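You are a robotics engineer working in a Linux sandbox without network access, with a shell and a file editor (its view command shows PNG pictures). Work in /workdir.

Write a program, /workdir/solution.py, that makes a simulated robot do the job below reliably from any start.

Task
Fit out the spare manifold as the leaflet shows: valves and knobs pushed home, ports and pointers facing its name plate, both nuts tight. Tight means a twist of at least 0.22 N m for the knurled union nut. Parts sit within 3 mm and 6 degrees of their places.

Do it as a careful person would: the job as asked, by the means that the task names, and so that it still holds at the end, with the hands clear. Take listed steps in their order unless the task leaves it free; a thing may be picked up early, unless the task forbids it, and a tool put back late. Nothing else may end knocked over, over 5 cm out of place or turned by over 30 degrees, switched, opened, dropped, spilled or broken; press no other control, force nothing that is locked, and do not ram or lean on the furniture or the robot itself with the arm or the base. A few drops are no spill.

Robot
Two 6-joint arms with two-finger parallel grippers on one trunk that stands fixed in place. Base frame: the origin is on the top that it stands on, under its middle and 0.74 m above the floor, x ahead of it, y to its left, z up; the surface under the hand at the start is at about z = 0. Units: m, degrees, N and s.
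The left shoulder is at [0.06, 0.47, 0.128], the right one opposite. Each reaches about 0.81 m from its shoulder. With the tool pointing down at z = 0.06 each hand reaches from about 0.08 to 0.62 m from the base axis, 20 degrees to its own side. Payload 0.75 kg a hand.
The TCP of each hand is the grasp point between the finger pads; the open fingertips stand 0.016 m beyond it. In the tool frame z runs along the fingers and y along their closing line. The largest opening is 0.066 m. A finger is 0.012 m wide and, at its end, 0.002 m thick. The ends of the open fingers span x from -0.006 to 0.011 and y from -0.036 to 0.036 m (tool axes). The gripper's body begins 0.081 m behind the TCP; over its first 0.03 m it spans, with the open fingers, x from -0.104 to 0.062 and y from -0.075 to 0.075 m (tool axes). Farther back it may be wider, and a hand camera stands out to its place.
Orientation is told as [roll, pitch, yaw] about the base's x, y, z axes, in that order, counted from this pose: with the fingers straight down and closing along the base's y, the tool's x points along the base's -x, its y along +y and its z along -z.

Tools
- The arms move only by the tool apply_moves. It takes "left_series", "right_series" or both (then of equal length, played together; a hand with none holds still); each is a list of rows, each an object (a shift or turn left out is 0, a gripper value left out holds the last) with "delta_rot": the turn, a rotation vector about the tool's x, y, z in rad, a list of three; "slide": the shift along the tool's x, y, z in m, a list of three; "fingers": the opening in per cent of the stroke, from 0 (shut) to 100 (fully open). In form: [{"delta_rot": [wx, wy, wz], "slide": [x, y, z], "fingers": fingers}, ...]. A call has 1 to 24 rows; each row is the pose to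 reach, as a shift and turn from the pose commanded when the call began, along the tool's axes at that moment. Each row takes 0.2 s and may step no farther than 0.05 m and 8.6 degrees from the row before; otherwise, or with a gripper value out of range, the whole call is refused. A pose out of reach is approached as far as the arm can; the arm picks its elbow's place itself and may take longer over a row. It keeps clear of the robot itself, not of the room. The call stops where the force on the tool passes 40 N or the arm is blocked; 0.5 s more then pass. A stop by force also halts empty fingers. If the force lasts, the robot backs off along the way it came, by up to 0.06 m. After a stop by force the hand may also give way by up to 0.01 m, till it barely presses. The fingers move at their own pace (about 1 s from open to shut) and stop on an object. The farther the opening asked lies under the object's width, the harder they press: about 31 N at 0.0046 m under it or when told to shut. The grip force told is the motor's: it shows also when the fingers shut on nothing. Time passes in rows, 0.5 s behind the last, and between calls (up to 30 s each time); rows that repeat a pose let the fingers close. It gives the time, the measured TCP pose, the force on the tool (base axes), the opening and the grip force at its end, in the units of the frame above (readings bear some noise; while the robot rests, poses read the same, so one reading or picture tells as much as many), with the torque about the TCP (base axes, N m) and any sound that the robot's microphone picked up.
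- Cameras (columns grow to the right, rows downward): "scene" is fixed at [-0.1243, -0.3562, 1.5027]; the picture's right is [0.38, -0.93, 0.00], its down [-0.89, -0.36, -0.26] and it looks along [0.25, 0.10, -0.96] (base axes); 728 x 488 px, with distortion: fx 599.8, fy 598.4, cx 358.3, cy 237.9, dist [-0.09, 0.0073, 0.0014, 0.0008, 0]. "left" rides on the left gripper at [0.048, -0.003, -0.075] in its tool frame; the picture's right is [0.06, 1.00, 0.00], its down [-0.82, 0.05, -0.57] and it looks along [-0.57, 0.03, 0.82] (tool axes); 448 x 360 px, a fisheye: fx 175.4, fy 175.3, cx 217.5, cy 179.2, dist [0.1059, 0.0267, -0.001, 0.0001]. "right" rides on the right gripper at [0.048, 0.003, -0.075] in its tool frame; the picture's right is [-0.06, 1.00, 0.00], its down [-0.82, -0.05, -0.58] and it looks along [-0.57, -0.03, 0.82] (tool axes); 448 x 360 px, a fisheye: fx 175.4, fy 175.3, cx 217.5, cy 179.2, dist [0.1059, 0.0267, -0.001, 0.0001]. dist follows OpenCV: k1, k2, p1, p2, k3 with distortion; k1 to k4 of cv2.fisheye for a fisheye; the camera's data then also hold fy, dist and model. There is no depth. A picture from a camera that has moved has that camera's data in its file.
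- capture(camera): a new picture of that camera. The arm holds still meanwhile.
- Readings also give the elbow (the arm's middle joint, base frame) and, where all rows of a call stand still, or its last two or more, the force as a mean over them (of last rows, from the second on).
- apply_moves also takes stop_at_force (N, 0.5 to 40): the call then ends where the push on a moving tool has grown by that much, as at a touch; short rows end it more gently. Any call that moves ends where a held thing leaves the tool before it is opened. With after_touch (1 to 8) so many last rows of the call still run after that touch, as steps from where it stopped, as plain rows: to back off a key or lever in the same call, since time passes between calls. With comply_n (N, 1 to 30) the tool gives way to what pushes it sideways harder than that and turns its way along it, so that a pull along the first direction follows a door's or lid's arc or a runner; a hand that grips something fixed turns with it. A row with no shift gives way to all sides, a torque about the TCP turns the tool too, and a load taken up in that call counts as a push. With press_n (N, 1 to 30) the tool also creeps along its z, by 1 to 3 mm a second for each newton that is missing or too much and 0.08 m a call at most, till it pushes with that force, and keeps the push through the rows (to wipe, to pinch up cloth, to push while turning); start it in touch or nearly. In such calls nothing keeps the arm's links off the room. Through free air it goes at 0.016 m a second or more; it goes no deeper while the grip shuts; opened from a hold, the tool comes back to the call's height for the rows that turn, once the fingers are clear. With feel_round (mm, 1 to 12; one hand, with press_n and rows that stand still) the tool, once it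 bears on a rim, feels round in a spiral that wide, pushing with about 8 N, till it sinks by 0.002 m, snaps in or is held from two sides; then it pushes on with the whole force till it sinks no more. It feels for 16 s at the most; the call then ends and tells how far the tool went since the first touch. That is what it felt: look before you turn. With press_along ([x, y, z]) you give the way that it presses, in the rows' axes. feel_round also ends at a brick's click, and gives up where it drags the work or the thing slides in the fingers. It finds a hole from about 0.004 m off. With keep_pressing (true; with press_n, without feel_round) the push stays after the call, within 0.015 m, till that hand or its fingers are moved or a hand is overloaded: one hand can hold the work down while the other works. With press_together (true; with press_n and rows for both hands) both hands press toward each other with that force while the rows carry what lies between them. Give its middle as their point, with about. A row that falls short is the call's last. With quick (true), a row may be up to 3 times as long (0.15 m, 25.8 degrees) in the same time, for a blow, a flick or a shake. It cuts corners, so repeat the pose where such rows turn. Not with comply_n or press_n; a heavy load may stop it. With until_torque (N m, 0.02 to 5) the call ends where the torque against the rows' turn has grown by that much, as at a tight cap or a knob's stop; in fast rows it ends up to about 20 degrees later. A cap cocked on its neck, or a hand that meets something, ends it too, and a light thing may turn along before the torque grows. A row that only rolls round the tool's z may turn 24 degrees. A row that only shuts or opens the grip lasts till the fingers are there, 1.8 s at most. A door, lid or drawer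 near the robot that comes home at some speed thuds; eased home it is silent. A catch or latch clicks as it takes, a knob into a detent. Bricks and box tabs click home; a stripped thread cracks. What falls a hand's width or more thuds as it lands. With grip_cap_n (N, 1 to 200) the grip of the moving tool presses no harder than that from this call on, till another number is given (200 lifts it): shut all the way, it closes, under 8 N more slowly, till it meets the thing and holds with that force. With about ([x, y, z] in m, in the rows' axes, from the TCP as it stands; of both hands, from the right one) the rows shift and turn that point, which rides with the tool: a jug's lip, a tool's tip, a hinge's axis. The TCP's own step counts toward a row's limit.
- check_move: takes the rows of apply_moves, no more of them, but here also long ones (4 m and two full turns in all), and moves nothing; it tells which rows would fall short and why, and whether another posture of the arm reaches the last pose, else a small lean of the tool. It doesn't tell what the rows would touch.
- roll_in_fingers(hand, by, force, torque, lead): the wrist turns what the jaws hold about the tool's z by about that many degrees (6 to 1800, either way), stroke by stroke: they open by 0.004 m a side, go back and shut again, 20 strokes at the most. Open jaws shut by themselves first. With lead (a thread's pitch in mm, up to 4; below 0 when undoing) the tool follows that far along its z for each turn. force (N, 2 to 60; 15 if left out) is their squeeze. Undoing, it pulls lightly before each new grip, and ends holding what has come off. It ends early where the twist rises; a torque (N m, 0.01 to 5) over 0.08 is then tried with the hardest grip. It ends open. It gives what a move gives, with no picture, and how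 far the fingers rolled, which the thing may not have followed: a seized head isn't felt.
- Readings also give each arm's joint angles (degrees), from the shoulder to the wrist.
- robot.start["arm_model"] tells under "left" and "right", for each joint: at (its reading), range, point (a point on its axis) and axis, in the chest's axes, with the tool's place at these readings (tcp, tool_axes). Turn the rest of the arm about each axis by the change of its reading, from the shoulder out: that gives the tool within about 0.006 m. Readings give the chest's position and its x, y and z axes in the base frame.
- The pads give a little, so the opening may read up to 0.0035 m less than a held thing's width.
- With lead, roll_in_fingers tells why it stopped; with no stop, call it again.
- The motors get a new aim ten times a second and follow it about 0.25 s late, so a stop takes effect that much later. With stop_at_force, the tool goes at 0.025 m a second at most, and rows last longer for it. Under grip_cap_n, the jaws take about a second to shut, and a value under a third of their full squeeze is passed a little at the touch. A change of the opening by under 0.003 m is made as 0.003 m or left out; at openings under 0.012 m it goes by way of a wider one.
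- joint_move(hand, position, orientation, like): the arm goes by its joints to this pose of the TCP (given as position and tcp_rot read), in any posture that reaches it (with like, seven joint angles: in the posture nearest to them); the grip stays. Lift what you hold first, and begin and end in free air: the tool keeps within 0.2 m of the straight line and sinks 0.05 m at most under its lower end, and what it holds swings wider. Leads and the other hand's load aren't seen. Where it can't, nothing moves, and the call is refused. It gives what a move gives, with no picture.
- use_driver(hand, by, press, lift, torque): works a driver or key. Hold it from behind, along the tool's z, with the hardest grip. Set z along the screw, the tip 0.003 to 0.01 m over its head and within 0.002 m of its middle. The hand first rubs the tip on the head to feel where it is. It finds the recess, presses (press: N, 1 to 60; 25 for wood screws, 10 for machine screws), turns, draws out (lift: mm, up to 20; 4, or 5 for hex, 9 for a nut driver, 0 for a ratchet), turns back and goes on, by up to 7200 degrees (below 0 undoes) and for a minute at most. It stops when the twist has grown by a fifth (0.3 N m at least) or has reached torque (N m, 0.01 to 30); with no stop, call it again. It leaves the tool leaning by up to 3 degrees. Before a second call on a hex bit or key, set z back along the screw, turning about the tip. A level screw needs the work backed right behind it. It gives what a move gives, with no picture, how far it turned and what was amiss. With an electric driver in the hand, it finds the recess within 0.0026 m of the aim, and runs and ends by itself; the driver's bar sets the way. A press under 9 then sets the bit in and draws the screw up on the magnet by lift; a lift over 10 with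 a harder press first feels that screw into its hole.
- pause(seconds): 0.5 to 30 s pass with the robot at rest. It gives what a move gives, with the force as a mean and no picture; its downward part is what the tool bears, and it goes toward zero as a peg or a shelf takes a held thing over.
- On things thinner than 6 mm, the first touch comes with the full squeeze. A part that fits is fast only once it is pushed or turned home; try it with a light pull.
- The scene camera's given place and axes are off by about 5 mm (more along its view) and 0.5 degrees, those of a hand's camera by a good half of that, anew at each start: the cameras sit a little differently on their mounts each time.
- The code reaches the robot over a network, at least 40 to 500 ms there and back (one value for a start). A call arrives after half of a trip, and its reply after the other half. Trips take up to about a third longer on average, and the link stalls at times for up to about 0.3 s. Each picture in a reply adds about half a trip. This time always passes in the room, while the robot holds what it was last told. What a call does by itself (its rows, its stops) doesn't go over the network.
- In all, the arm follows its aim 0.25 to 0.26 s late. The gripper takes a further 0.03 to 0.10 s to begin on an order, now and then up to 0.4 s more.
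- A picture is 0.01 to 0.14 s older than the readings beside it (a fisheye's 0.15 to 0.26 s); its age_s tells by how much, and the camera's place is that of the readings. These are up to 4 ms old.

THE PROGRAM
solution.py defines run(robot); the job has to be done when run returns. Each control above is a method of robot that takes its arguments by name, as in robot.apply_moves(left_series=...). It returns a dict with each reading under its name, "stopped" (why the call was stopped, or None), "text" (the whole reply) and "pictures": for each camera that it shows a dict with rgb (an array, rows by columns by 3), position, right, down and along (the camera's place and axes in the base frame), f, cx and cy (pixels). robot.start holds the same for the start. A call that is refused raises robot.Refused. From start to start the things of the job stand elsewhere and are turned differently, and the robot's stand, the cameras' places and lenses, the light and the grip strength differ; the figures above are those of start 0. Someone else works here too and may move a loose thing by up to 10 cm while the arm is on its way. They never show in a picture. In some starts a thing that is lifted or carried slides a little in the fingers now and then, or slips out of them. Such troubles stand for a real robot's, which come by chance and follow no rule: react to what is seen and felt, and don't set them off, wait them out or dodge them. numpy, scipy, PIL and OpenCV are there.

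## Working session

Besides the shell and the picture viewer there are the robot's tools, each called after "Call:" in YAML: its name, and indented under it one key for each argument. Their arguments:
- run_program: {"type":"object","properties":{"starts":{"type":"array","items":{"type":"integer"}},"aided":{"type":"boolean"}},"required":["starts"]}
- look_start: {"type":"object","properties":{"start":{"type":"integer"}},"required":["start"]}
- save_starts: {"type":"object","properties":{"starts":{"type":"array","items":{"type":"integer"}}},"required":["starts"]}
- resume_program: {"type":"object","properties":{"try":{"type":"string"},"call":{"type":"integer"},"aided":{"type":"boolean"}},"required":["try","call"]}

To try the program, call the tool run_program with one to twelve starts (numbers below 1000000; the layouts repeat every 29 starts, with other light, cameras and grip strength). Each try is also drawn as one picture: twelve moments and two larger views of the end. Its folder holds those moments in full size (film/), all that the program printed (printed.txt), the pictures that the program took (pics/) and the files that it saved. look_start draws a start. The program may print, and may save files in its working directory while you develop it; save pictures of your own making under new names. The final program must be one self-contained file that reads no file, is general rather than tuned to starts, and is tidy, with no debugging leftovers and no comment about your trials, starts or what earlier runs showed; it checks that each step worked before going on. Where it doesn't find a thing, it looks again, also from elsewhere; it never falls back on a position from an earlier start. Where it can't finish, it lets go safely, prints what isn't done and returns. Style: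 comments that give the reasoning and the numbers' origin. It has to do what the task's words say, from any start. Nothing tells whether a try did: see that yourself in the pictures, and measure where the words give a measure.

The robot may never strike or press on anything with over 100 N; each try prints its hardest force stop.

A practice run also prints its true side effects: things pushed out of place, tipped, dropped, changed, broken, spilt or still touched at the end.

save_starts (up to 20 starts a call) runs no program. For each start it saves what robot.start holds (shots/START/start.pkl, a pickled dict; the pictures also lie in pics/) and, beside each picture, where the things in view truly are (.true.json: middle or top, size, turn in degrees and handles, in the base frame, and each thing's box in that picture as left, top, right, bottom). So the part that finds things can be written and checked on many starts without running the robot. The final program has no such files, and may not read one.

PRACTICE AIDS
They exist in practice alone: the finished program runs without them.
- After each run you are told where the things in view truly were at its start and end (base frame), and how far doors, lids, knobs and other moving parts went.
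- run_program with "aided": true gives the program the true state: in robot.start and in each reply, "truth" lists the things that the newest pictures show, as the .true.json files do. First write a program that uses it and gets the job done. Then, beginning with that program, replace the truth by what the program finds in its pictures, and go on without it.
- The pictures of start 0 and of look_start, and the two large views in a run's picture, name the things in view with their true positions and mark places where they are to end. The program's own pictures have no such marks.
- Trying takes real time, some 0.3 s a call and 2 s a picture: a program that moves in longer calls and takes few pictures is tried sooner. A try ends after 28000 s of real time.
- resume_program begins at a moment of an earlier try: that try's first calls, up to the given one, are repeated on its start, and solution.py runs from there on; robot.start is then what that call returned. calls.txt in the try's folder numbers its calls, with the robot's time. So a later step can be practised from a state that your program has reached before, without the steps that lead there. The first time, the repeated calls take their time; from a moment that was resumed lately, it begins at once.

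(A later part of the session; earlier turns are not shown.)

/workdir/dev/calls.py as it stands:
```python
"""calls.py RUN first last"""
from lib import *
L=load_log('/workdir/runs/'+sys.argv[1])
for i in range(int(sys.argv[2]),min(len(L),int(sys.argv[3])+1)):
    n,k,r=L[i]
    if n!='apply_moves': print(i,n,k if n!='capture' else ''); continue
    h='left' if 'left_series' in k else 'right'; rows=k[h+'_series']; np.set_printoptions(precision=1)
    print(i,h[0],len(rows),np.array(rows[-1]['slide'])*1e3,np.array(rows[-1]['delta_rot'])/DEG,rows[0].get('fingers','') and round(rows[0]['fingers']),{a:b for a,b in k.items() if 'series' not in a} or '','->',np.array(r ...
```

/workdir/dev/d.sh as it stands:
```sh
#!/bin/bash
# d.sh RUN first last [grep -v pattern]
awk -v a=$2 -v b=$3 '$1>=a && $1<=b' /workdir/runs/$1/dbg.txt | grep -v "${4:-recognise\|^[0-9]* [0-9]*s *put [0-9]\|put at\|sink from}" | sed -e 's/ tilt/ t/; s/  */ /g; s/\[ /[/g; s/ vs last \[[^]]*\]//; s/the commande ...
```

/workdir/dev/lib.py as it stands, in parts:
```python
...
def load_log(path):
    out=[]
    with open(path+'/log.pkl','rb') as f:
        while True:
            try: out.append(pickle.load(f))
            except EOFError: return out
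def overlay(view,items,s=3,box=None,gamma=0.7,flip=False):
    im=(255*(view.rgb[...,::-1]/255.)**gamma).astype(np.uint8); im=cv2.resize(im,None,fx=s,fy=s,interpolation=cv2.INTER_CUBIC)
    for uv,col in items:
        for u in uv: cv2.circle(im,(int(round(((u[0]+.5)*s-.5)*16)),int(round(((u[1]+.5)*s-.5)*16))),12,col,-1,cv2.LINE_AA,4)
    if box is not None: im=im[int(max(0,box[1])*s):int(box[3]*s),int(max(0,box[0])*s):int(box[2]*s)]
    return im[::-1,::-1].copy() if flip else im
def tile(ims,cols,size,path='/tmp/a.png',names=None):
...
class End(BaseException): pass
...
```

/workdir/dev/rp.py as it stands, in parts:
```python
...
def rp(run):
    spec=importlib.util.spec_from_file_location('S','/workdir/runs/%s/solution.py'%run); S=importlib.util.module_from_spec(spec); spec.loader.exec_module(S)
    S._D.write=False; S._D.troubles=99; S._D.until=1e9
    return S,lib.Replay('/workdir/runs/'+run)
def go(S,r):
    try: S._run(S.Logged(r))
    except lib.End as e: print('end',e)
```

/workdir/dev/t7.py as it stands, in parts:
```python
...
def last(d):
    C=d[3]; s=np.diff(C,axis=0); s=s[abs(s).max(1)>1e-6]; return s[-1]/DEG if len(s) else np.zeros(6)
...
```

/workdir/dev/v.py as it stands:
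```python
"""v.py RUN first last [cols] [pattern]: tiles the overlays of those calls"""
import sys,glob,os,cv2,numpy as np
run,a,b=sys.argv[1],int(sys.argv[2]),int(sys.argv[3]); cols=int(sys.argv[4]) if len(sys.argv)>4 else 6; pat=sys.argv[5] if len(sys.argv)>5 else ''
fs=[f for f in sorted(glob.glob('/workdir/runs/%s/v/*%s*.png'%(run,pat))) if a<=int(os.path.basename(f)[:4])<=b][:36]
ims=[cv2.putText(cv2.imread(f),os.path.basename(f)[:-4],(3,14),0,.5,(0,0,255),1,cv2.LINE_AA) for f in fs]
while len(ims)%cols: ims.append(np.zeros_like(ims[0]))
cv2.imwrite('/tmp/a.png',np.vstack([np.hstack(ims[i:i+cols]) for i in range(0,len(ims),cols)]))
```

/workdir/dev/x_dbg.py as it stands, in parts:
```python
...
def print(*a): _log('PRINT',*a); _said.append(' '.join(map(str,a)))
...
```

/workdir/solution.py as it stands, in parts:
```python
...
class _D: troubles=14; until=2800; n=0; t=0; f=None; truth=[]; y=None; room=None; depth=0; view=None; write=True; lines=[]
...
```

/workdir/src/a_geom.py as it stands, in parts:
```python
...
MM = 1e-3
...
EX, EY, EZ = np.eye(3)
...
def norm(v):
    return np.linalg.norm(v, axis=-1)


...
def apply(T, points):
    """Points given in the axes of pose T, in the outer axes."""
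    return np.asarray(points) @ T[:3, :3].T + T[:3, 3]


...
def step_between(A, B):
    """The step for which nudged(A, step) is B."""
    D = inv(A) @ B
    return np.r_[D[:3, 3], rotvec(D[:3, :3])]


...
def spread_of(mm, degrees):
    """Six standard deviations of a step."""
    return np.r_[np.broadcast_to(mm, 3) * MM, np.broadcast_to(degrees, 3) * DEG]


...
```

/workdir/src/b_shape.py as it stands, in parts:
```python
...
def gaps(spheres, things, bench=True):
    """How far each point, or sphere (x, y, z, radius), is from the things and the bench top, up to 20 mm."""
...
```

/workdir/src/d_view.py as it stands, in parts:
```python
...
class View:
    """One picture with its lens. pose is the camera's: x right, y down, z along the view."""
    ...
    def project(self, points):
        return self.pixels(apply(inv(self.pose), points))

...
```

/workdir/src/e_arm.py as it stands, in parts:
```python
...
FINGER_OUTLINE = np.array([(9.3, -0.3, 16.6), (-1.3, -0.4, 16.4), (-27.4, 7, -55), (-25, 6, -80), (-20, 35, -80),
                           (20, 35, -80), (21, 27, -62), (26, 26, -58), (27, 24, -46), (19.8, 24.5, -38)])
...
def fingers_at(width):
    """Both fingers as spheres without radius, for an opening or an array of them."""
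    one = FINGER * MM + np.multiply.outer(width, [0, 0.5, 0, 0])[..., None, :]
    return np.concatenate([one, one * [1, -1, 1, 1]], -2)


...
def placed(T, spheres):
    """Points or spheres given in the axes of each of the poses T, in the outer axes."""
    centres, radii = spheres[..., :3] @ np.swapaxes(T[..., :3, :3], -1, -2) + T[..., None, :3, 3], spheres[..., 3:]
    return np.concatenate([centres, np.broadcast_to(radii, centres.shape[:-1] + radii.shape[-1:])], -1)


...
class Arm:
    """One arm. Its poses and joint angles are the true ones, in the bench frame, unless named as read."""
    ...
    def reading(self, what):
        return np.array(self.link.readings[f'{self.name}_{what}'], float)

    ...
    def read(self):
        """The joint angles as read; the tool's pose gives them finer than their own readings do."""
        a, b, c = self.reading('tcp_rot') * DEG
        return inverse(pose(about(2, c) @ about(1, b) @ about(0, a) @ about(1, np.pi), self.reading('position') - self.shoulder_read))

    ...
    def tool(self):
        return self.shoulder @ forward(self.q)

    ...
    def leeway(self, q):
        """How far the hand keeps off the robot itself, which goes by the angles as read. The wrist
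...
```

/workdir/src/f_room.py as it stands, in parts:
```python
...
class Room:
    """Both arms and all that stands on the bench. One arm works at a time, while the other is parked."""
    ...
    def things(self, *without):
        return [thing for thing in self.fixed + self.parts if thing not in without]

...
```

```bash
cd /workdir/dev; python calls.py 025_start39 58 66 | cut -c1-200; python calls.py 025_start41 59 69 | cut -c1-200; cd ..; W=210 dev/d.sh 025_start41 57 70 "xxx" ; W=210 dev/d.sh 025_start41 340 410 "anchor\|sink from" | cut -c1-190
```

```text
58 r 14 [ 6.6 -9.5 14.7] [ 4.9  8.2 92. ] 68  -> [356.4  43.   79. ] F [-5.1 -6.7  0.2] Tz 0.03 w 0.045   
59 capture 
60 r 2 [-2.  -5.5 28.9] [-2.7 -1.2 -1. ]   -> [353.4  48.2  55.2] F [2.  4.1 4.8] Tz 0.04 w 0.045   
61 r 5 [ 4.7  3.8 27.5] [-0.5  0.8  0. ]   -> [355.6  57.8  29.9] F [-10.6 -19.3   5.5] Tz 0.21 w 0.045   
62 r 1 [-6.6 -2.   4.9] [ 0.5 -0.8  0.2]   -> [355.8  58.2  29.9] F [ 5.3  7.1 11.8] Tz 0.3 w 0.045   
63 r 2 [-0.5 -0.4  0.8] [-0.  -0.  -0.1]   -> [355.9  58.   29.8] F [ 7.8 12.6 16.9] Tz 0.36 w 0.045   
64 joint_move {'hand': 'right', 'position': [0.3582417717129753, 0.061798614882785485, 0.04964354514110497], 'orientation': [8.00528977615547, 16.722504625849375, -73.96610723278964], 'like': [58.5, 4
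65 r 3 [ -1.4  -1.  -59. ] [-0.2 -0.5 -0.5]   -> [352.8  41.8  75.8] F [10.5 19.1 -1.3] Tz -0.06 w 0.045   
66 r 3 [ 17.2   3.4 -83. ] [-0.8  0.9  0.1] 100  -> [348.1  33.3 154.6] F [-1.4 -1.3 -6.8] Tz -0.01 w 0.0659   
59 r 21 [25.3 -4.5 35.2] [  23.1   -3.5 -143. ] 64  -> [427.3 -39.4  77.7] F [-15.9 -14.   -1.6] Tz -0.08 w 0.042   
60 r 6 [-8.5  4.8  4.3] [  2.    3.9 -35.6] 64  -> [423.1 -29.8  77.8] F [-16.2 -17.   -3.8] Tz -0.09 w 0.042   
61 capture 
62 r 2 [ 0.7 -1.1  6.8] [ 1.9 -2.4 -0.2]   -> [422.2 -26.2  60.1] F [12.7 11.7  1.2] Tz 0.02 w 0.042   
63 r 1 [-3.5  0.1 -4.9] [ 0.6 -0.2 -0.3]   -> [422.2 -26.7  60.1] F [ 3.8  2.3 -3.1] Tz -0.07 w 0.042   
64 r 5 [11.   4.2 54.7] [-2.3  0.7  1.1]   -> [419.9 -17.1  33.8] F [ 5.1  2.1 10.1] Tz 0.12 w 0.0418   
65 r 2 [1.5 0.7 0.9] [0.1 0.4 0.2]   -> [419.9 -16.7  32.4] F [10.2  9.4 12.4] Tz 0.11 w 0.0416   
66 r 2 [-0.7  0.9 -0.3] [ 0.1 -0.2 -0.4]   -> [419.6 -15.9  30.9] F [16.6 15.2 12.7] Tz 0.16 w 0.0412   
67 joint_move {'hand': 'right', 'position': [0.42262588723079675, -0.012900423545918305, 0.04942964311311156], 'orientation': [-3.415051296834868, -21.39797530134083, 121.05329857035743], 'like': [44.
68 r 3 [ -6.2   0.8 -65.7] [-0.   0.3 -0.7]   -> [423.5 -32.   80.5] F [-2.7 -0.7 -7.2] Tz -0.05 w 0.042   
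69 r 3 [-27.   11.6 -75.5] [-0.3  0.2 -0.8] 100  -> [416.5 -40.7 159.4] F [ 0.2 -0.2 -6.4] Tz 0.0 w 0.066   
58 recognise ring[136.7 104.7 5.6] t1 hd0 s1.47(e0.80) err[0.7 0.7 -0.4] tt0 ty11
58 take right ring[136.7 104.7 5.6] t1 hd0 s1.41(e0.78) err[0.7 0.7 -0.4] tt0 ty11 band [0. 0. 0.] lean 15 cost 1.1 toolz [-0.1 0.2 -1. ]
61 last look ring[136.6 103.9 5.7] t1 hd0 s1.62(e0.80) err[0.6 -0.1 -0.3] tt0 ty11
67 anchor moved [-0.3 -0.3 0.3] in 0.9 s
68 PRINT left centring ring: the fingers met something
68 == bring left centring ring
341 recognise valve[124.7 15.5 15.2] t90 hd145 s0.06(e0.08) err[13.7 -23.5 0.2] tt90 ty133
343 recognise valve[124.6 14.9 15.8] t89 hd144 s0.05(e0.08) err[13.6 -24.1 0.8] tt90 ty133
343 LOSE valve[126.9 12.9 14.5] t91 hd142 s1.30(e0.73) err[15.9 -26.1 -0.5] tt90 ty133
349 recognise valve[111. 39. 14.1] t90 hd133 s1.31(e0.75) err[-0. -0. -0.9] tt90 ty133
349 search done; missing [] cpu 60
349 PRINT valve 1: a valve was not where it had been seen
349 == bring valve 1
351 recognise valve[111. 39.3 14.2] t91 hd133 s1.37(e0.77) err[0. 0.3 -0.8] tt90 ty133
351 take right valve[111. 39.3 14.2] t91 hd133 s1.31(e0.75) err[0. 0.3 -0.8] tt90 ty133 band [0. 0. 14.] lean 75 cost 0.3 toolz [-0.2 -0.2 -1. ]
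353 last look valve[111.4 38.4 14.6] t90 hd133 s1.61(e0.86) err[0.4 -0.6 -0.4] tt90 ty133
356 closed in [0.6 0.7 0.5 -0.1 0.1 0.2] q [46.6 44.8 61.8 0.4 88.9 4.1]
359 held w24.0 vs plan [-2. 0.1 0.9 -0. 22.1 0.3] valve[110.3 37.6 52. ] t113 hd132 s1.52(e0.79) err[1.3 0.6 3. ] tt112 ty69
359 put 24
359 PRINT valve 1: the valve sits in the fingers so that it cannot be set down there
359 == put aside
360 held w24.0 vs plan [-2. 0.1 0.9 -0. 22.1 0.3] valve[110.3 37.7 52.1] t113 hd132 s1.50(e0.78) err[1.3 0.7 3.1] tt112 ty69
360 STAGE
362 held w24.0 vs plan [-2. 0.1 0.9 -0. 22.1 0.3] valve[161.1 -21. 23.4] t91 hd128 s1.18(e0.71) err[0.1 1. 3.4] tt90 ty129
364 sunk [0.2 1.4 2.8] F [-4.8 -3.4 8.5] w24.0
366 == bring valve 1
368 recognise valve[37.9 -279.9 19. ] t90 hd66 s1.37(e0.80) err[-1.1 -0.9 -2. ] tt90 ty66
368 take right valve[37.9 -279.9 19. ] t90 hd66 s1.11(e0.68) err[-1.1 -0.9 -2. ] tt90 ty66 band [0. 0. 14.] lean 75 cost 0.3 toolz [-0.2 0.1 -1. ]
370 last look valve[38.5 -280. 19.7] t90 hd66 s1.44(e0.79) err[-0.5 -1. -1.3] tt90 ty66
372 closed in [-0.8 0.3 0.2 -0.1 0.2 -0.2] q [6.9 2.2 131.4 8.6 60.2 26.3]
375 held w27.4 vs plan [-6.9 -0.6 12.6 0.1 47.6 1.2] valve[33.2 -280.1 35.4] t138 hd65 s1.00(e0.57) err[6.2 -3.1 -5.6] tt141 ty0
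375 put 24
375 PRINT valve 1: the valve sits in the fingers so that it cannot be set down there
375 == put aside
376 held w27.4 vs plan [-6.9 -0.6 12.6 0.1 47.6 1.2] valve[33.3 -280.1 35.6] t138 hd65 s0.90(e0.52) err[6.3 -3.1 -5.4] tt141 ty0
376 STAGE
380 held w24.0 vs plan [-4.7 -0.6 5.3 -8.3 48.3 1.2] valve[-167.2 26. 33.1] t91 hd126 s0.88(e0.52) err[0.8 2. 10.1] tt94 ty114
383 sunk [-0.5 0.7 1.5] F [-2. 0.7 10.7] w23.8
385 == bring valve 1
387 recognise valve[-161.8 27. 15.2] t91 hd122 s1.31(e0.78) err[-0.8 0. 0.2] tt90 ty122
387 take right valve[-161.8 27. 15.2] t91 hd122 s1.11(e0.68) err[-0.8 0. 0.2] tt90 ty122 band [0. 0. 14.] lean 75 cost 0.3 toolz [-0.2 -0.2 -1. ]
389 last look valve[-162.3 26.6 15.5] t90 hd122 s1.55(e0.85) err[-1.3 -0.4 0.5] tt90 ty122
391 closed in [0.3 -0.4 0.8 0. 0.2 -0.2] q [74.8 17.6 109.5 11. 64.3 37.6]
394 held w24.4 vs plan [-0.5 -0.1 -2.5 0.1 0.7 0. ] valve[-161.9 25.5 63.9] t91 hd122 s1.47(e0.75) err[0.1 -1.5 0.9] tt90 ty130
394 put 24
398 held w24.2 vs plan [-0.5 -0.1 -2.5 0.1 0.7 0. ] valve[-10.3 80.5 140. ] t1 hd-120 s1.42(e0.74) axerr[-0.3 0.5 -0. ] tt0 dh0
402 held w29.0 vs plan [-0.5 -0.1 -2.5 0.1 0.7 0. ] valve[-9.5 79.4 132.1] t0 hd-120 s1.33(e0.69) axerr[-0.5 -0.6 0.1] tt0 dh0
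408 STOPPED stopped in row 3 (right hand): it sank and bears again, or is held from two sides; 
408 press 6 [3.8 93.1 92.4] F [-4.3 -3.2 -0.8] w29.0
408 sunk [-0.3 -0.4 0.1] F [-4.3 -3.2 -0.8] w29.0
```

```bash
cd /workdir; W=210 dev/d.sh 025_start40 490 548 "anchor\|sink from\|put [0-9]" | cut -c1-170;  W=210 dev/d.sh 025_start40 905 945 "anchor\|sink from\|put [0-9]" | cut -c1-170; W=210 dev/d.sh 025_start39 675 710 "anchor\|sink from\|put [0-9]" | cut -c1-170; W=210 dev/d.sh 025_start42 695 730 "anchor\|sink from\|put [0-9]" | cut -c1-170
```

```text
493 STOPPED stopped in row 3 (right hand): it sank and bears again, or is held from two sides; 
493 press 6 [2.1 87.3 98.4] F [0.3 1.7 0.4] w28.5
493 sunk [0.2 -1.4 0.2] F [0.3 1.7 0.4] w28.5
500 examine valve 1 z74.3 xy [-0.1 0.8] valve[-18.8 93.4 113.1] t5 hd-179 s1.34(e0.72) axerr[0.2 0.3 0.1] tt4 dh-0 2
500 == fasten valve 1 turned 0.7 False
504 above left q [-61.8 18.5 65. 0.3 96.6 118.4]
509 press 12 [-3.4 94.1 167. ] F [2. -5.1 20. ] w20.5
510 press 18 [-3.2 93.9 166.7] F [2.3 -5.3 22.6] w20.5
511 press 23 [-3.3 93.5 166.4] F [2.9 -6.7 28.8] w20.5
512 press 27 [-3.2 93.1 166.2] F [0.6 -1.5 28.8] w20.5
517 examine valve 1 z74.3 xy [-0.2 -0.1] valve[-19. 93.4 113.2] t3 hd-179 s1.30(e0.71) axerr[-0.1 -0.5 0.2] tt3 dh0 2
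517 PRINT valve 1: the valve 1 did not go home
517 == fasten valve 1 turned 1.3 False
519 above left q [-61.5 18.2 66.1 0.1 95.4 118.6]
523 press 12 [-2.3 95.6 166.2] F [4.1 -6.8 17.3] w20.8
524 press 18 [-2. 94.9 165.7] F [3.8 -6.6 22.9] w20.8
525 press 23 [-2. 94.1 165.5] F [4.2 -4.7 28.6] w20.8
526 press 27 [-2. 93.8 165.3] F [2.1 -2. 30.3] w20.8
531 examine valve 1 z73.4 xy [-0.3 -0.3] valve[-19.2 95.6 112.3] t0 hd-180 s1.30(e0.71) axerr[-0.2 -0.2 0.3] tt0 dh0 2
531 PRINT valve 1: the valve 1 did not go home
531 == fasten valve 1 turned 0.4 False
533 above left q [-61.2 18.3 66.1 -0.1 95.3 118.8]
538 press 12 [-3.8 95.1 166.1] F [2.7 -5.5 19.3] w20.5
539 HEARD snap
539 press 18 [-4.1 96. 160.3] F [1.1 -2.5 25.2] w20.8
544 examine valve 1 z66.0 xy [-0.2 -0.3] valve[-18.9 95.9 105.1] t0 hd-180 s1.29(e0.70) axerr[0.1 -0. 0.1] tt0 dh0 2
544 == fasten valve 1 turned 0.3 True
544 == bring valve 2
547 recognise valve[146.9 -198.7 15.1] t90 hd-105 s1.12(e0.67) err[0.9 0.3 0.1] tt90 ty-106
547 take right valve[146.9 -198.7 15.1] t90 hd-105 s1.33(e0.80) err[0.9 0.3 0.1] tt90 ty-106 band [0. 0. 14.] lean 60 cost 0.6 toolz [0.5 -0.1 -0.9]
907 sunk [0.1 -0.3 0.4] F [2.7 2.3 7.3] w27.6
913 examine knob 4 z152.1 xy [-0.2 0. ] knob[-5.6 -96. 150.4] t2 hd-180 s1.90(e0.73) axerr[0.4 0. 0.4] tt1 dh0 2
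913 == fasten knob 4 turned 0.3 False
915 above right q [59.1 11.4 72.7 -0. 95.8 -120.8]
919 press 12 [-3.6 -93.6 184.2] F [3.4 5.9 17.9] w0.0
920 press 18 [-3.6 -93.2 183.9] F [2.4 7.9 25.5] w0.0
921 press 23 [-3.3 -92.5 183.5] F [2.6 8.3 31.1] w0.0
922 press 27 [-3.3 -92.2 183.1] F [2.4 6.4 33.3] w0.0
927 examine knob 4 z149.6 xy [-0.4 0.3] knob[-5.9 -95.8 148.1] t1 hd-180 s2.03(e0.71) axerr[0.1 0.3 0.1] tt0 dh0 2
927 PRINT knob 4: the knob 4 did not go home
927 == fasten knob 4 turned 0.2 False
929 above right q [59.1 11.2 73.5 -0.1 95.3 -120.6]
933 press 12 [-4. -94.4 183.6] F [4.3 9.1 18.4] w0.0
934 HEARD snap
934 press 18 [-4.3 -94.7 178.7] F [2.5 4.4 19.5] w0.0
939 examine knob 4 z144.4 xy [-0.5 -0.3] knob[-5.9 -96.2 142.7] t1 hd179 s1.74(e0.64) axerr[0.1 -0.3 -0.3] tt0 dh-1 2
939 == fasten knob 4 turned -0.6 True
943 examine valve 1 z66.1 xy [-0.4 -0.2] valve[-19.4 95.9 105. ] t0 hd-180 s1.17(e0.77) axerr[-0.4 -0.1 -0. ] tt0 dh0 2
681 examine knob 2 z153.1 xy [0.3 -0.2] knob[-5.2 31.8 151.3] t2 hd180 s1.82(e0.66) axerr[0.8 -0.2 0.3] tt1 dh-0 2
681 == fasten knob 2 turned -0.2 False
683 above left q [-64.9 34.2 36.8 -0.4 108.8 130.1]
686 press 12 [-4.5 32.5 184. ] F [5.6 -13.8 17.1] w0.0
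687 press 18 [-5.2 31.7 183.1] F [3.5 -9.4 24.9] w0.0
688 press 23 [-5.6 30.4 182.6] F [3.4 -10.2 31.3] w0.0
689 press 27 [-5.8 29.4 182.5] F [4.6 -10.3 36.8] w0.0
694 examine knob 2 z149.4 xy [0. 0.5] knob[-5.4 32.4 147.7] t1 hd-179 s2.10(e0.74) axerr[0.6 0.4 -0.3] tt1 dh-0 2
694 PRINT knob 2: the knob 2 did not go home
694 == fasten knob 2 turned 0.8 False
696 above left q [-64.9 34.1 37.7 -0.1 108.2 130.1]
699 press 12 [-4.7 32.5 183.2] F [6.4 -12.9 17.6] w0.0
700 press 18 [-5. 31.9 182.5] F [2.1 -6.7 22.4] w0.0
701 HEARD snap
701 press 23 [-4.5 31.4 177.5] F [4.8 -8.2 31.7] w0.0
706 examine knob 2 z143.2 xy [-1. 0.5] knob[-6.5 32.4 141.6] t1 hd-179 s1.73(e0.69) axerr[0.5 0.4 -1.4] tt1 dh-0 2
706 == fasten knob 2 turned 0.9 True
706 == bring knob 3
708 recognise knob[-179.7 264.3 11.8] t89 hd-74 s1.66(e0.63) err[-0.7 0.3 -0.2] tt90 ty-74
708 take left knob[-179.7 264.3 11.8] t89 hd-74 s1.40(e0.58) err[-0.7 0.3 -0.2] tt90 ty-74 band [0. 0. 7.] lean 60 cost 1.5 toolz [0.5 -0.1 -0.8]
710 last look knob[-179.3 264.8 11.9] t89 hd-75 s1.33(e0.50) err[-0.3 0.8 -0.1] tt90 ty-74
700 examine knob 3 z152.0 xy [0.4 -0.4] knob[-5.1 -32.3 150.5] t2 hd180 s1.84(e0.65) axerr[0.9 -0.4 -0.5] tt2 dh-0 2
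700 == fasten knob 3 turned -0.1 False
702 above right q [62.4 23.2 54.9 0.2 101.8 -117.4]
706 press 12 [-4.8 -30.6 183.6] F [4.1 8.2 14.1] w0.0
707 press 18 [-5.3 -29.4 182.7] F [2.5 4.8 22.8] w0.0
708 press 23 [-5.6 -28.3 182.3] F [2. 5. 29.4] w0.0
709 press 27 [-5.6 -27. 182.4] F [3.3 6.7 33.4] w0.0
714 examine knob 3 z148.9 xy [-0.4 -0.3] knob[-5.8 -32.4 147.3] t0 hd-179 s1.76(e0.61) axerr[0.2 -0.3 -0.7] tt1 dh1 2
714 PRINT knob 3: the knob 3 did not go home
714 == fasten knob 3 turned 0.0 False
716 above right q [62.7 22.8 56. -0.1 100.9 -117.4]
719 press 12 [-4.2 -30.2 182.2] F [3.9 6.4 21. ] w0.0
720 HEARD snap
720 press 18 [-4.3 -30.3 177.8] F [3.4 5. 23.6] w0.0
725 examine knob 3 z143.7 xy [-0.2 -0.6] knob[-5.7 -32.5 142.2] t1 hd179 s1.67(e0.60) axerr[0.3 -0.6 -0.8] tt0 dh-1 2
725 == fasten knob 3 turned -0.7 True
725 == bring knob 4
728 recognise knob[-182.2 192.9 13.1] t91 hd-19 s1.42(e0.52) err[-0.2 0.9 0.1] tt90 ty-17
728 take left knob[-182.2 192.9 13.1] t91 hd-19 s1.26(e0.54) err[-0.2 0.9 0.1] tt90 ty-17 band [0. 0. 7.] lean 90 cost 1.7 toolz [0.3 -0.1 -0.9]
```

```bash
cd /workdir/dev; cat rp.py t30.py
```

```text
"""rp(run): the run's own solution as a module, with a Replay robot"""
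import sys,importlib.util; sys.path.insert(0,'/workdir/dev')
import lib
def rp(run):
    spec=importlib.util.spec_from_file_location('S','/workdir/runs/%s/solution.py'%run); S=importlib.util.module_from_spec(spec); spec.loader.exec_module(S)
    S._D.write=False; S._D.troubles=99; S._D.until=1e9
    return S,lib.Replay('/workdir/runs/'+run)
def go(S,r):
    try: S._run(S.Logged(r))
    except lib.End as e: print('end',e)
from rp import *
import pickle
S,r=rp('024_start62'); H=S.plan_for
def plan_for(room,kind,holds,goals,things):
    if S._D.n>255:
        print(S._D.n,[(a.name,len(g),g['cost'][:3]) for a,g in holds],[S._p(p) for p in room.parts if p.kind=='nut'])
        print(S.direct_plan(room,holds,goals,things).cost,S.staging_plan(room,kind,holds,goals,things).cost)
        print([(t.kind,(t.middle*1e3).round()) for t in things])
        raise lib.End('ok')
    return H(room,kind,holds,goals,things)
S.plan_for=plan_for; go(S,r)
```

```bash
cd /workdir/dev; export OMP_NUM_THREADS=1; cat > t35.py <<'EOF'
from rp import *
import numpy as np
run=sys.argv[1]; n0,n1=int(sys.argv[2]),int(sys.argv[3])
S,r=rp(run); H=S.Arm.line
def line(arm,goal,**k):
    x=H(arm,goal,**k)
    if S._D.n>=n0:
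        print(S._D.n,'goal',goal[:3,3]*1e3,'at',arm.tool[:3,3]*1e3,'tool-axes miss',S.step_between(goal,arm.tool)/S.spread_of(1,1),'q',arm.q/S.DEG,'tips z',np.sort(S.apply(arm.tool,S.fingers_at(arm.width)[:,:3])[:,2])[0]*1e3)
    if S._D.n>=n1: raise lib.End('ok')
    return x
S.Arm.line=line; go(S,r)
EOF
(python t35.py 025_start39 60 63 > /tmp/o1 2>&1 &  python t35.py 025_start41 62 66 > /tmp/o2 2>&1; wait); cat /tmp/o1 /tmp/o2; python v.py 025_start39 57 60 4; cp /tmp/a.png /tmp/b.png; ls ../runs/025_start39/pics | head -0
```

```text
60 goal [71.9 71.8 56.5] at [71.8 71.8 57.3] tool-axes miss [ 0.2  0.  -0.8  0.1 -0.  -0.1] q [ 58.7  43.8  56.6   5.8  64.3 132.3] tips z 38.09821468882267
61 goal [73.9 80.6 25.8] at [73.9 81.6 32. ] tool-axes miss [ 2.4  1.1 -5.7 -0.3  0.4 -0.3] q [ 59.1  47.2  55.4   6.   61.6 132.2] tips z 12.737930506999673
62 goal [73.8 80.3 24.9] at [74.1 81.9 32. ] tool-axes miss [ 3.2  1.6 -6.4 -0.3  0.6 -0.1] q [ 59.   47.2  55.4   6.1  61.4 132.2] tips z 12.751897137602192
63 goal [73.7 79.9 24. ] at [74.2 81.7 31.9] tool-axes miss [ 3.6  1.9 -7.1 -0.3  0.7  0.3] q [ 59.   47.1  55.7   6.3  61.2 132.5] tips z 12.69962155515995
end ok
62 goal [140.5  96.1  49.9] at [142.   96.5  52.4] tool-axes miss [-0.3 -1.5 -2.5  0.2  0.3 -0.2] q [ 44.7  46.1  53.4  15.9  75.9 -78.7] tips z 33.71040237110487
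63 goal [140.1  96.   49.2] at [142.   96.   52.3] tool-axes miss [ 0.  -1.6 -3.2  0.1 -0.  -0.2] q [ 44.5  46.1  53.5  16.2  75.9 -78.9] tips z 33.655975092973065
64 goal [136.3 104.   19.2] at [139.2 105.5  26. ] tool-axes miss [-1.7 -3.2 -6.5  0.8 -0.4 -0.2] q [ 45.4  48.1  55.1  16.7  71.5 -79.2] tips z 7.028195001710269
65 goal [135.5 103.6  18.3] at [139.1 105.9  24.6] tool-axes miss [-1.9 -4.4 -6.   1.1 -0.3  0. ] q [ 45.5  48.   55.3  16.6  71.1 -78.9] tips z 5.63547237673323
66 goal [134.7 103.   17.4] at [138.8 106.7  23.1] tool-axes miss [-2.7 -5.4 -5.1  1.4 -0.5 -0.1] q [ 45.5  47.9  56.   16.8  70.2 -79.1] tips z 3.977278017661831
end ok
```

```bash
cd /workdir/dev; export OMP_NUM_THREADS=1; cat > t36.py <<'EOF'
"""when did things move (truth) : t36.py RUN first last"""
from lib import *
L=load_log('/workdir/runs/'+sys.argv[1]); last={}
for i,(n,k,r) in enumerate(L[:int(sys.argv[3])+1]):
    T=r.get('truth'); T=(T if isinstance(T,list) else T.get('things',[])) if T else []
    for t in T:
        c=np.array(t['centre']); seen=last.setdefault(t['name'],[])
        if not any(norm(c-s)<.003 for s in seen):
            seen.append(c)
            if i>=int(sys.argv[2]): print(i,n,t['name'],c*1e3,t.get('yaw'),t.get('tilt'))
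EOF
python t36.py 025_start41 56 75; echo; python t36.py 025_start39 56 72; python - <<'EOF'
from lib import *
ims=[]
for run,i in (('025_start39',56),('025_start39',59),('025_start41',58),('025_start41',61)):
    L=load_log('/workdir/runs/'+run)
    while L[i][0]!='capture': i+=1
    p=list(L[i][2]['pictures'].values())[0]; ims.append((255*(p['rgb'][...,::-1]/255.)**.7).astype(np.uint8))
tile(ims,2,(672,540))
EOF
```

```text
57 apply_moves manifold y valve [392. -79.  15.] 131.0 90
57 apply_moves leaflet [ 614. -110.  133.] -89.0 0
```

View /tmp/a.png

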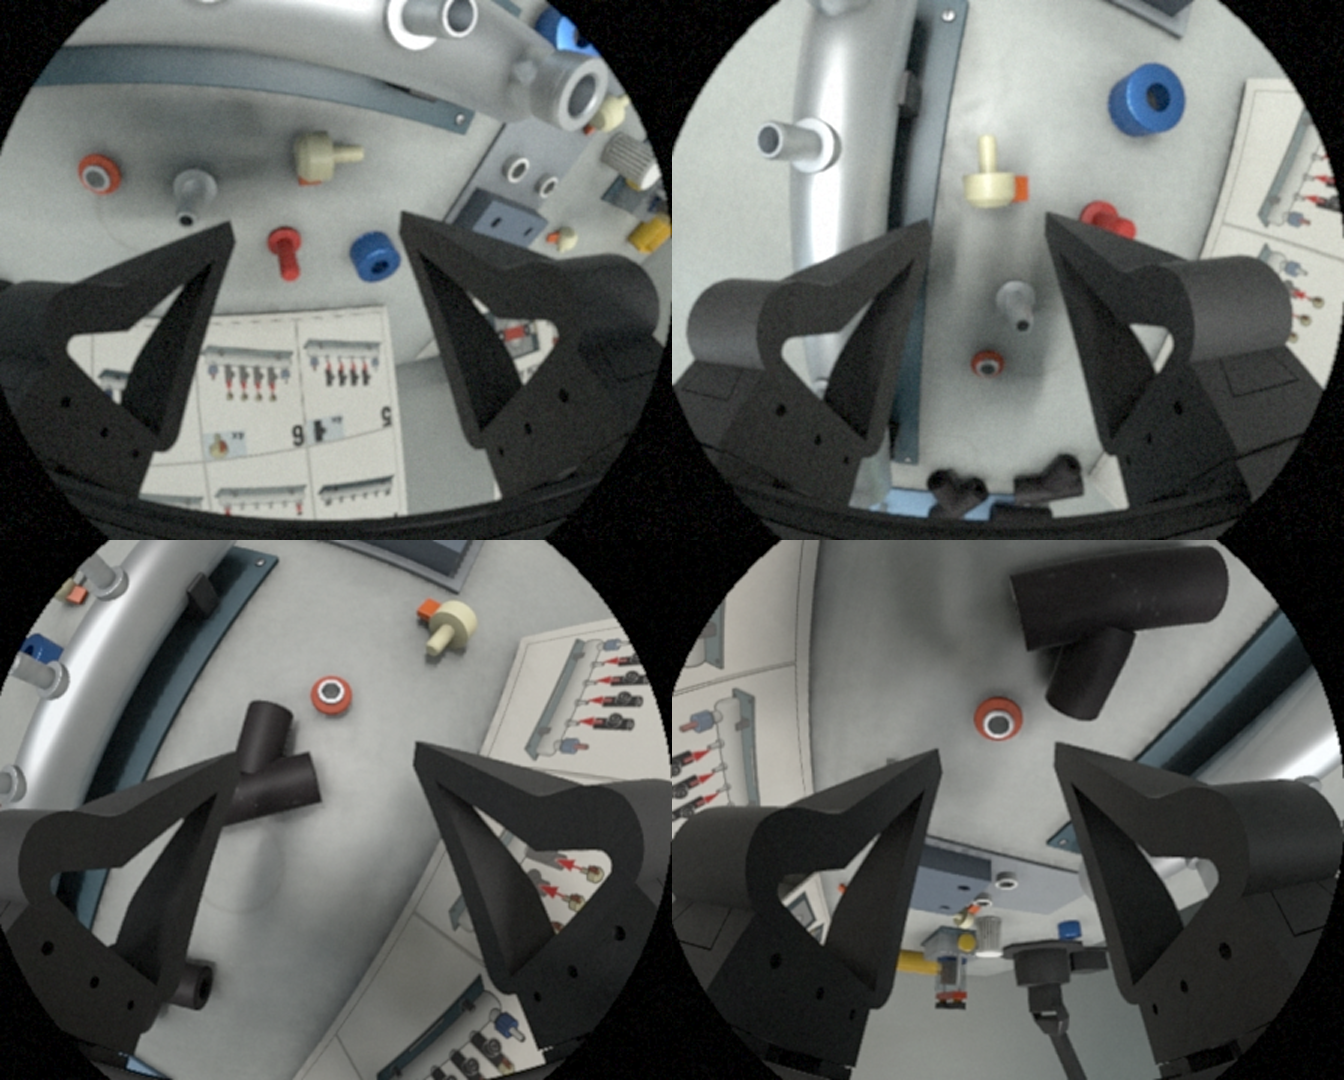

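```bash
cd /workdir/dev; export OMP_NUM_THREADS=1; cat > t35.py <<'EOF'
from rp import *
import numpy as np
run=sys.argv[1]; n0,n1=int(sys.argv[2]),int(sys.argv[3])
S,r=rp(run); H=S.Arm.line; R=S.Room.__init__
def init(s,robot): R(s,robot); S._D.room=s
S.Room.__init__=init
def line(arm,goal,**k):
    x=H(arm,goal,**k)
    if S._D.n>=n0:
        print(S._D.n,'F',arm.reading('contact_force'),'T',arm.reading('ft_torque')*100,'tool x',arm.tool[:3,0]*100,'y',arm.tool[:3,1]*100)
    if S._D.n>=n1:
        room=S._D.room
        for name,sp in (('fingers',S.fingers_at(arm.width)),('body',S.BODY)):
            P=S.placed(arm.tool,sp)
            for t in room.things():
                g=S.gaps(P,[t],bench=False)
                if g.min()<.019: print(name,t.kind,'%.1f'%(g.min()*1e3),'at tool',sp[g.argmin()]*1e3,'bench',P[g.argmin()]*1e3)
        print('leeway',arm.leeway(arm.q), [ (t.kind,t.middle*1e3) for t in room.fixed])
        raise lib.End('ok')
    return x
S.Arm.line=line; go(S,r)
EOF
python t35.py 025_start39 60 63
```

```text
60 F [2.  4.1 4.8] T [-23.  23.   4.] tool x [-26.   93.2  25. ] y [96.4 23.5 12.7]
61 F [-10.6 -19.3   5.5] T [-29.  42.  21.] tool x [-26.4  93.   25.7] y [96.2 23.6 13.4]
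62 F [ 5.3  7.1 11.8] T [-61.  78.  30.] tool x [-26.2  92.9  26.1] y [96.3 23.4 13.4]
63 F [ 7.8 12.6 16.9] T [-100.  121.   36.] tool x [-25.5  93.   26.4] y [96.5 22.8 13.2]
fingers manifold 8.8 at tool [ 17.9 -42.6 -26.6   0. ] bench [26.9 81.  56.5  0. ]
fingers knob 6.5 at tool [ -1.3 -22.5  16.4   0. ] bench [53.9 80.1 13.   0. ]
body manifold 5.9 at tool [-15. -60. -96.  20.] bench [ 14.2  26.4 111.8  20. ]
leeway 0.02 [('manifold', array([ 0.,  0., 45.])), ('mast', array([-285.3,    7.8,  450. ])), ('arm', array([-225.2,  477.8,   87.5])), ('arm', array([-224.6, -462.2,   87.5])), ('board', array([ 62.1, 288.5,  13.5])), ('board', array([  74.6, -337.2,   10.6])), ('cartridge', array([ -5.4, 419.9,  26.5])), ('trap', array([  4.4, 570.2,  66. ])), ('leaflet', array([407.8,  -5.9,  86.9])), ('leaflet', array([403.5, 575.8,  84.5]))]
end ok
```

```bash
cd /workdir/dev; export OMP_NUM_THREADS=1; cat > t37.py <<'EOF'
from lib import *
L=load_log('/workdir/runs/025_start39'); got={}
for i,(n,k,r) in enumerate(L):
    if n=='capture' and k['camera']=='right':
        w=round(r['right_width']*1e3); p=r['pictures']['right']; b=p['rgb'][200:300,:60].mean()
        if b>got.get(w,(0,))[0]: got[w]=(b,i,p,r['right_width'])
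print({w:(round(g[0]),g[1]) for w,g in got.items()})
class LK: pass
lk=LK(); lk.robot=LK(); lk.robot.start=L[0][2]; lk.readings=L[0][2]; arm=Arm(lk,'right')
ims=[]
for w in (0,20,45,66):
    w=min(got,key=lambda x:abs(x-w)); _,i,p,width=got[w]; v=View(p); v.pose=arm.mount
    items=[]
    for side in (1,-1):
        c=(FINGER_OUTLINE*MM+EY*width/2)*[1,side,1]; items.append((v.project(np.linspace(c,np.roll(c,-1,0),12,axis=1).reshape(-1,3)),(0,255,0)))
    items.append((v.project(fingers_at(width)[:,:3]),(0,0,255)))
    ims.append(overlay(v,items,s=3,box=(0,110,448,360),gamma=.5))
    print(w,i)
tile(ims,2,(896,500))
EOF
python t37.py
```

```text
Traceback (most recent call last):
  File "/workdir/dev/t37.py", line 5, in <module>
    w=round(r['right_width']*1e3); p=r['pictures']['right']; b=p['rgb'][200:300,:60].mean()
            ~^^^^^^^^^^^^^^^
KeyError: 'right_width'
```

View /tmp/a.png

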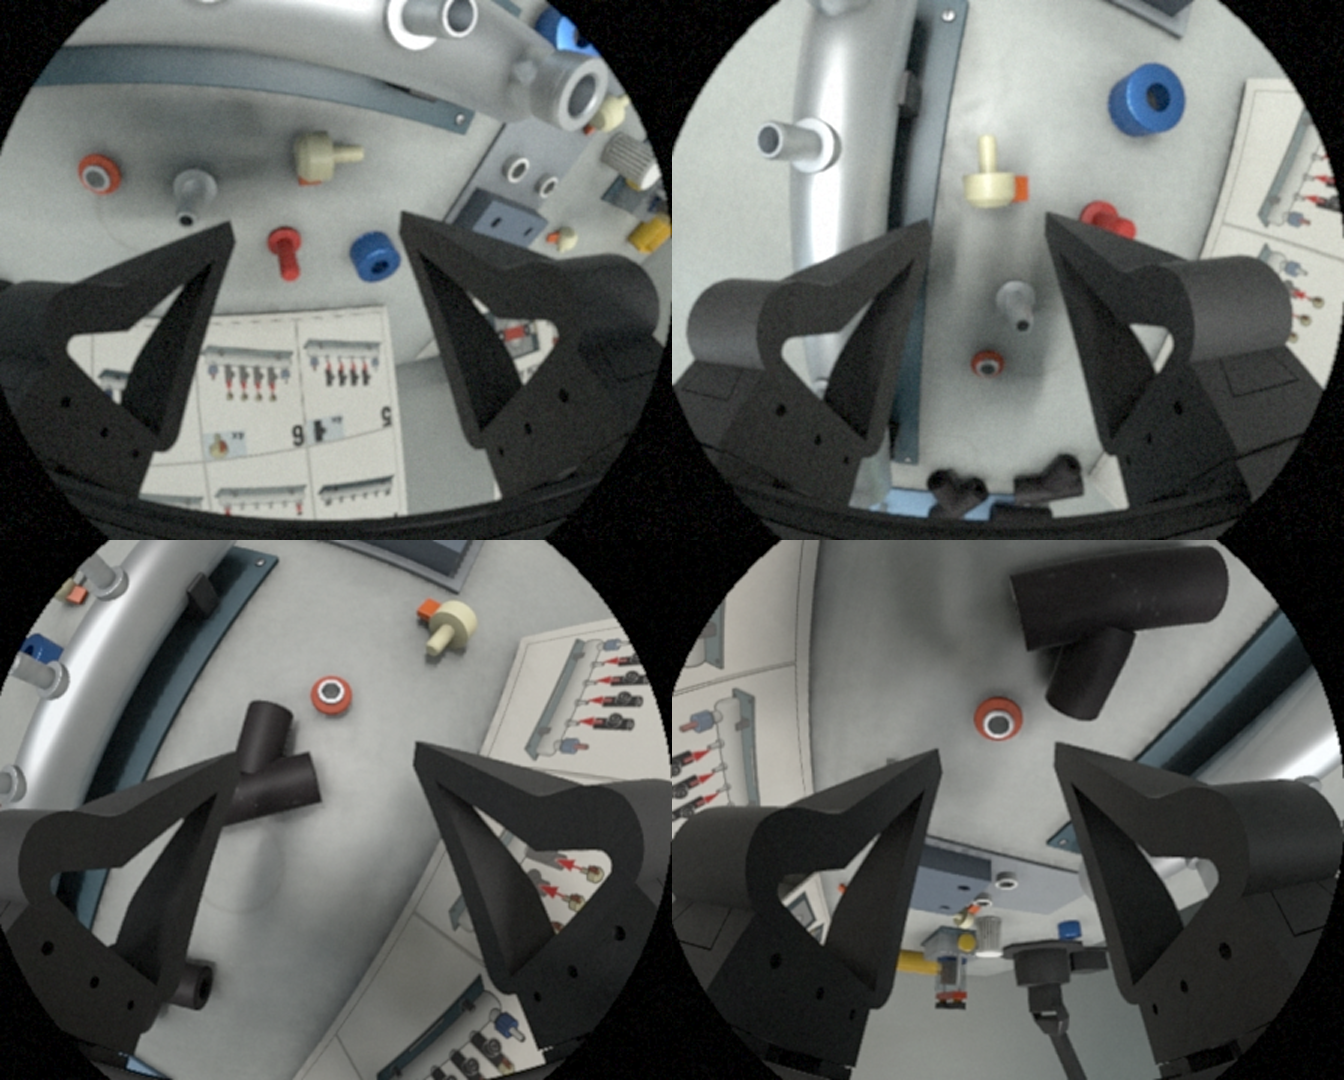

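```bash
cd /workdir/dev; export OMP_NUM_THREADS=1; python - <<'EOF'
s=open('t37.py').read()
s=s.replace("    if n=='capture' and k['camera']=='right':\n        w=round(r['right_width']*1e3)","    W=r.get('right_width') if 'right_width' in r else W\n    if n=='capture' and k['camera']=='right':\n        w=round(W*1e3)").replace("p,r['right_width'])","p,W)")
open('t37.py','w').write(s)
EOF
python t37.py
```

```text
{66: (42, 159), 45: (49, 59), 42: (38, 95), 24: (81, 358), 30: (63, 142), 12: (128, 147), 52: (23, 301), 53: (26, 347), 46: (42, 353), 28: (58, 375), 29: (55, 478), 20: (39, 508), 44: (45, 515), 27: (66, 520), 0: (65, 761), 37: (43, 788)}
0 761
20 508
45 59
66 159
```

View /tmp/a.png

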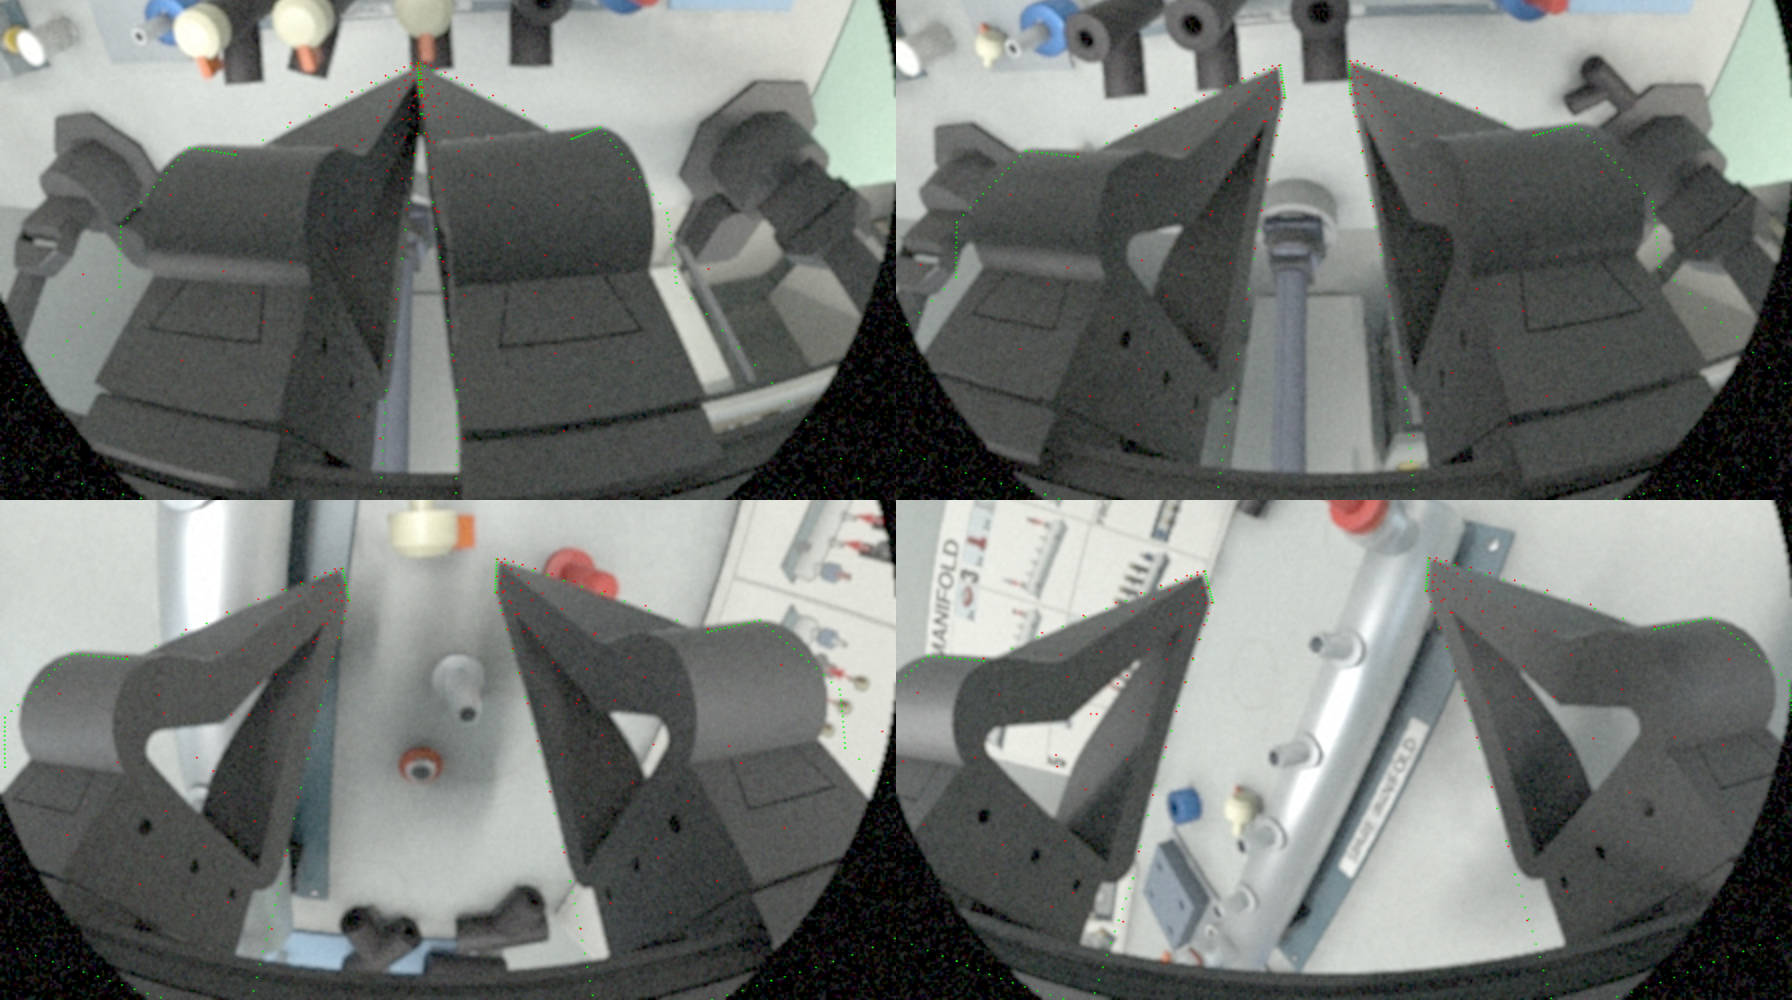

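```bash
cd /workdir/dev; export OMP_NUM_THREADS=1; cat t6.py; (time python t6.py all $(seq 0 2 28) > /tmp/old0 2>&1 & python t6.py all $(seq 1 2 27) > /tmp/old1 2>&1; wait); cat /tmp/old0 | cut -c1-220 | head -20
```

```text
"""kinematic dry run of the job on cached layouts, vision stubbed"""
import lib
from lib import *
def parts_of(k,room,V):
    f='/workdir/cache/parts%d.pkl'%k
    if not os.path.exists(f):
        keep=lib.close_views; lib.close_views=lambda room,p,d,n:V
        search(room,V); lib.close_views=keep
        pickle.dump([(p.kind,p.pose) for p in room.parts],open(f,'wb'))
    room.parts=[Thing(n,SHAPES[n],T) for n,T in pickle.load(open(f,'rb'))]
def dry(k):
    room,V,tr=cached(k); parts_of(k,room,V); rob=room.link.robot; out=[]
    if missing(room):
        for t in tr:
            if NAMES.get(t['name'])=='nipple' and 'nipple' in missing(room): room.parts.append(Thing('nipple',SHAPES['nipple'],shift(*t['at'][:2],.004)))
    lib.friction=lambda q:(np.zeros(6),np.zeros(6))
    for a in room.arms: a.jump_to(PARKED)
    class FV:
        def __init__(s,arm): s.eye=(arm.tool@arm.mount)[:3,3]
    room.look=lambda arm:FV(arm)
    def refit_(views,part,*a,**k): p=part.at(part.pose); p.quality=1; return p
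    lib.refit=refit_; lib.recognise=lambda v,g,o,e:refit_(v,e); lib.review=lambda *a:None; lib.sharpest=lambda v,*a:v
    lib.measure_load=lambda room,arm:None
    def take_(room,arm,part,grasp,views):
        rob.w=float(grasp['width']); G=grasp['pose']; lean=angle_between(-G[:3,2],EZ)/DEG
        out.append('%s%s(%.0f,%.0f|h%.0f l%.0f c%.1f)'%(part.kind[:2],arm.name[0].upper(),*part.middle[:2]*1e3,grasp['band'][2,3]*1e3,lean,grasp['cost'])); TAKE(room,arm,part,grasp,views)
    def put_(room,arm,goals):
        g=present_grasp(arm); c=(goals.rate(arm,g,room.things())[:,0]); i=c.argmin(); p=arm.load; PUT(room,arm,goals)
        out[-1]+='>%.1f'%(c[i]-goals.costs[i])+('' if p.pose[2,3]>.06 else ' STAGE(%.0f,%.0f,%.1f)'%(*p.middle[:2]*1e3,goals.costs[i])); return p
    lib.take=take_; lib.put=put_
    am=Kin.apply_moves
    def moves(**o):
        r=am(rob,**o); rob.state['heard']='snap' if 'press_n' in o else None
        for h in('left','right'):
            if rob.state[h+'_width']==0: rob.state[h+'_width']=rob.w
            rob.state[h+'_ft_torque']=[0,0,.5]
        return r
    rob.apply_moves=moves
    seats=make_seats(); t=time.process_time(); lib.print=lambda s:out.append('!!'+s)
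    work(room,seats)
    return out,[s.name for s in seats if not s.done],rob,time.process_time()-t
TAKE,PUT=lib.take,lib.put
if __name__=='__main__':
    for k in map(int,sys.argv[2:]):
        saved=dict(lib.__dict__); out,left,rob,t=dry(k); lib.__dict__.update(saved)
        import re
        hard=[o for o in out if '!!' in o or 'STAGE' in o or max(float(x) for x in re.findall(r'(?:c|>)(\d+\.\d)',o))>4]
        print(k,'moves',len(out),'t %.0f calls %d cpu %.0f'%(rob.t,rob.calls,t),'LEFT' if left else '',left or '',' '.join(out if sys.argv[1]=='all' else hard[:12]),flush=True)
Still running in the background as job /tmp/bash_jobs.1000/f40c0bc500fd (pid 9334).
```

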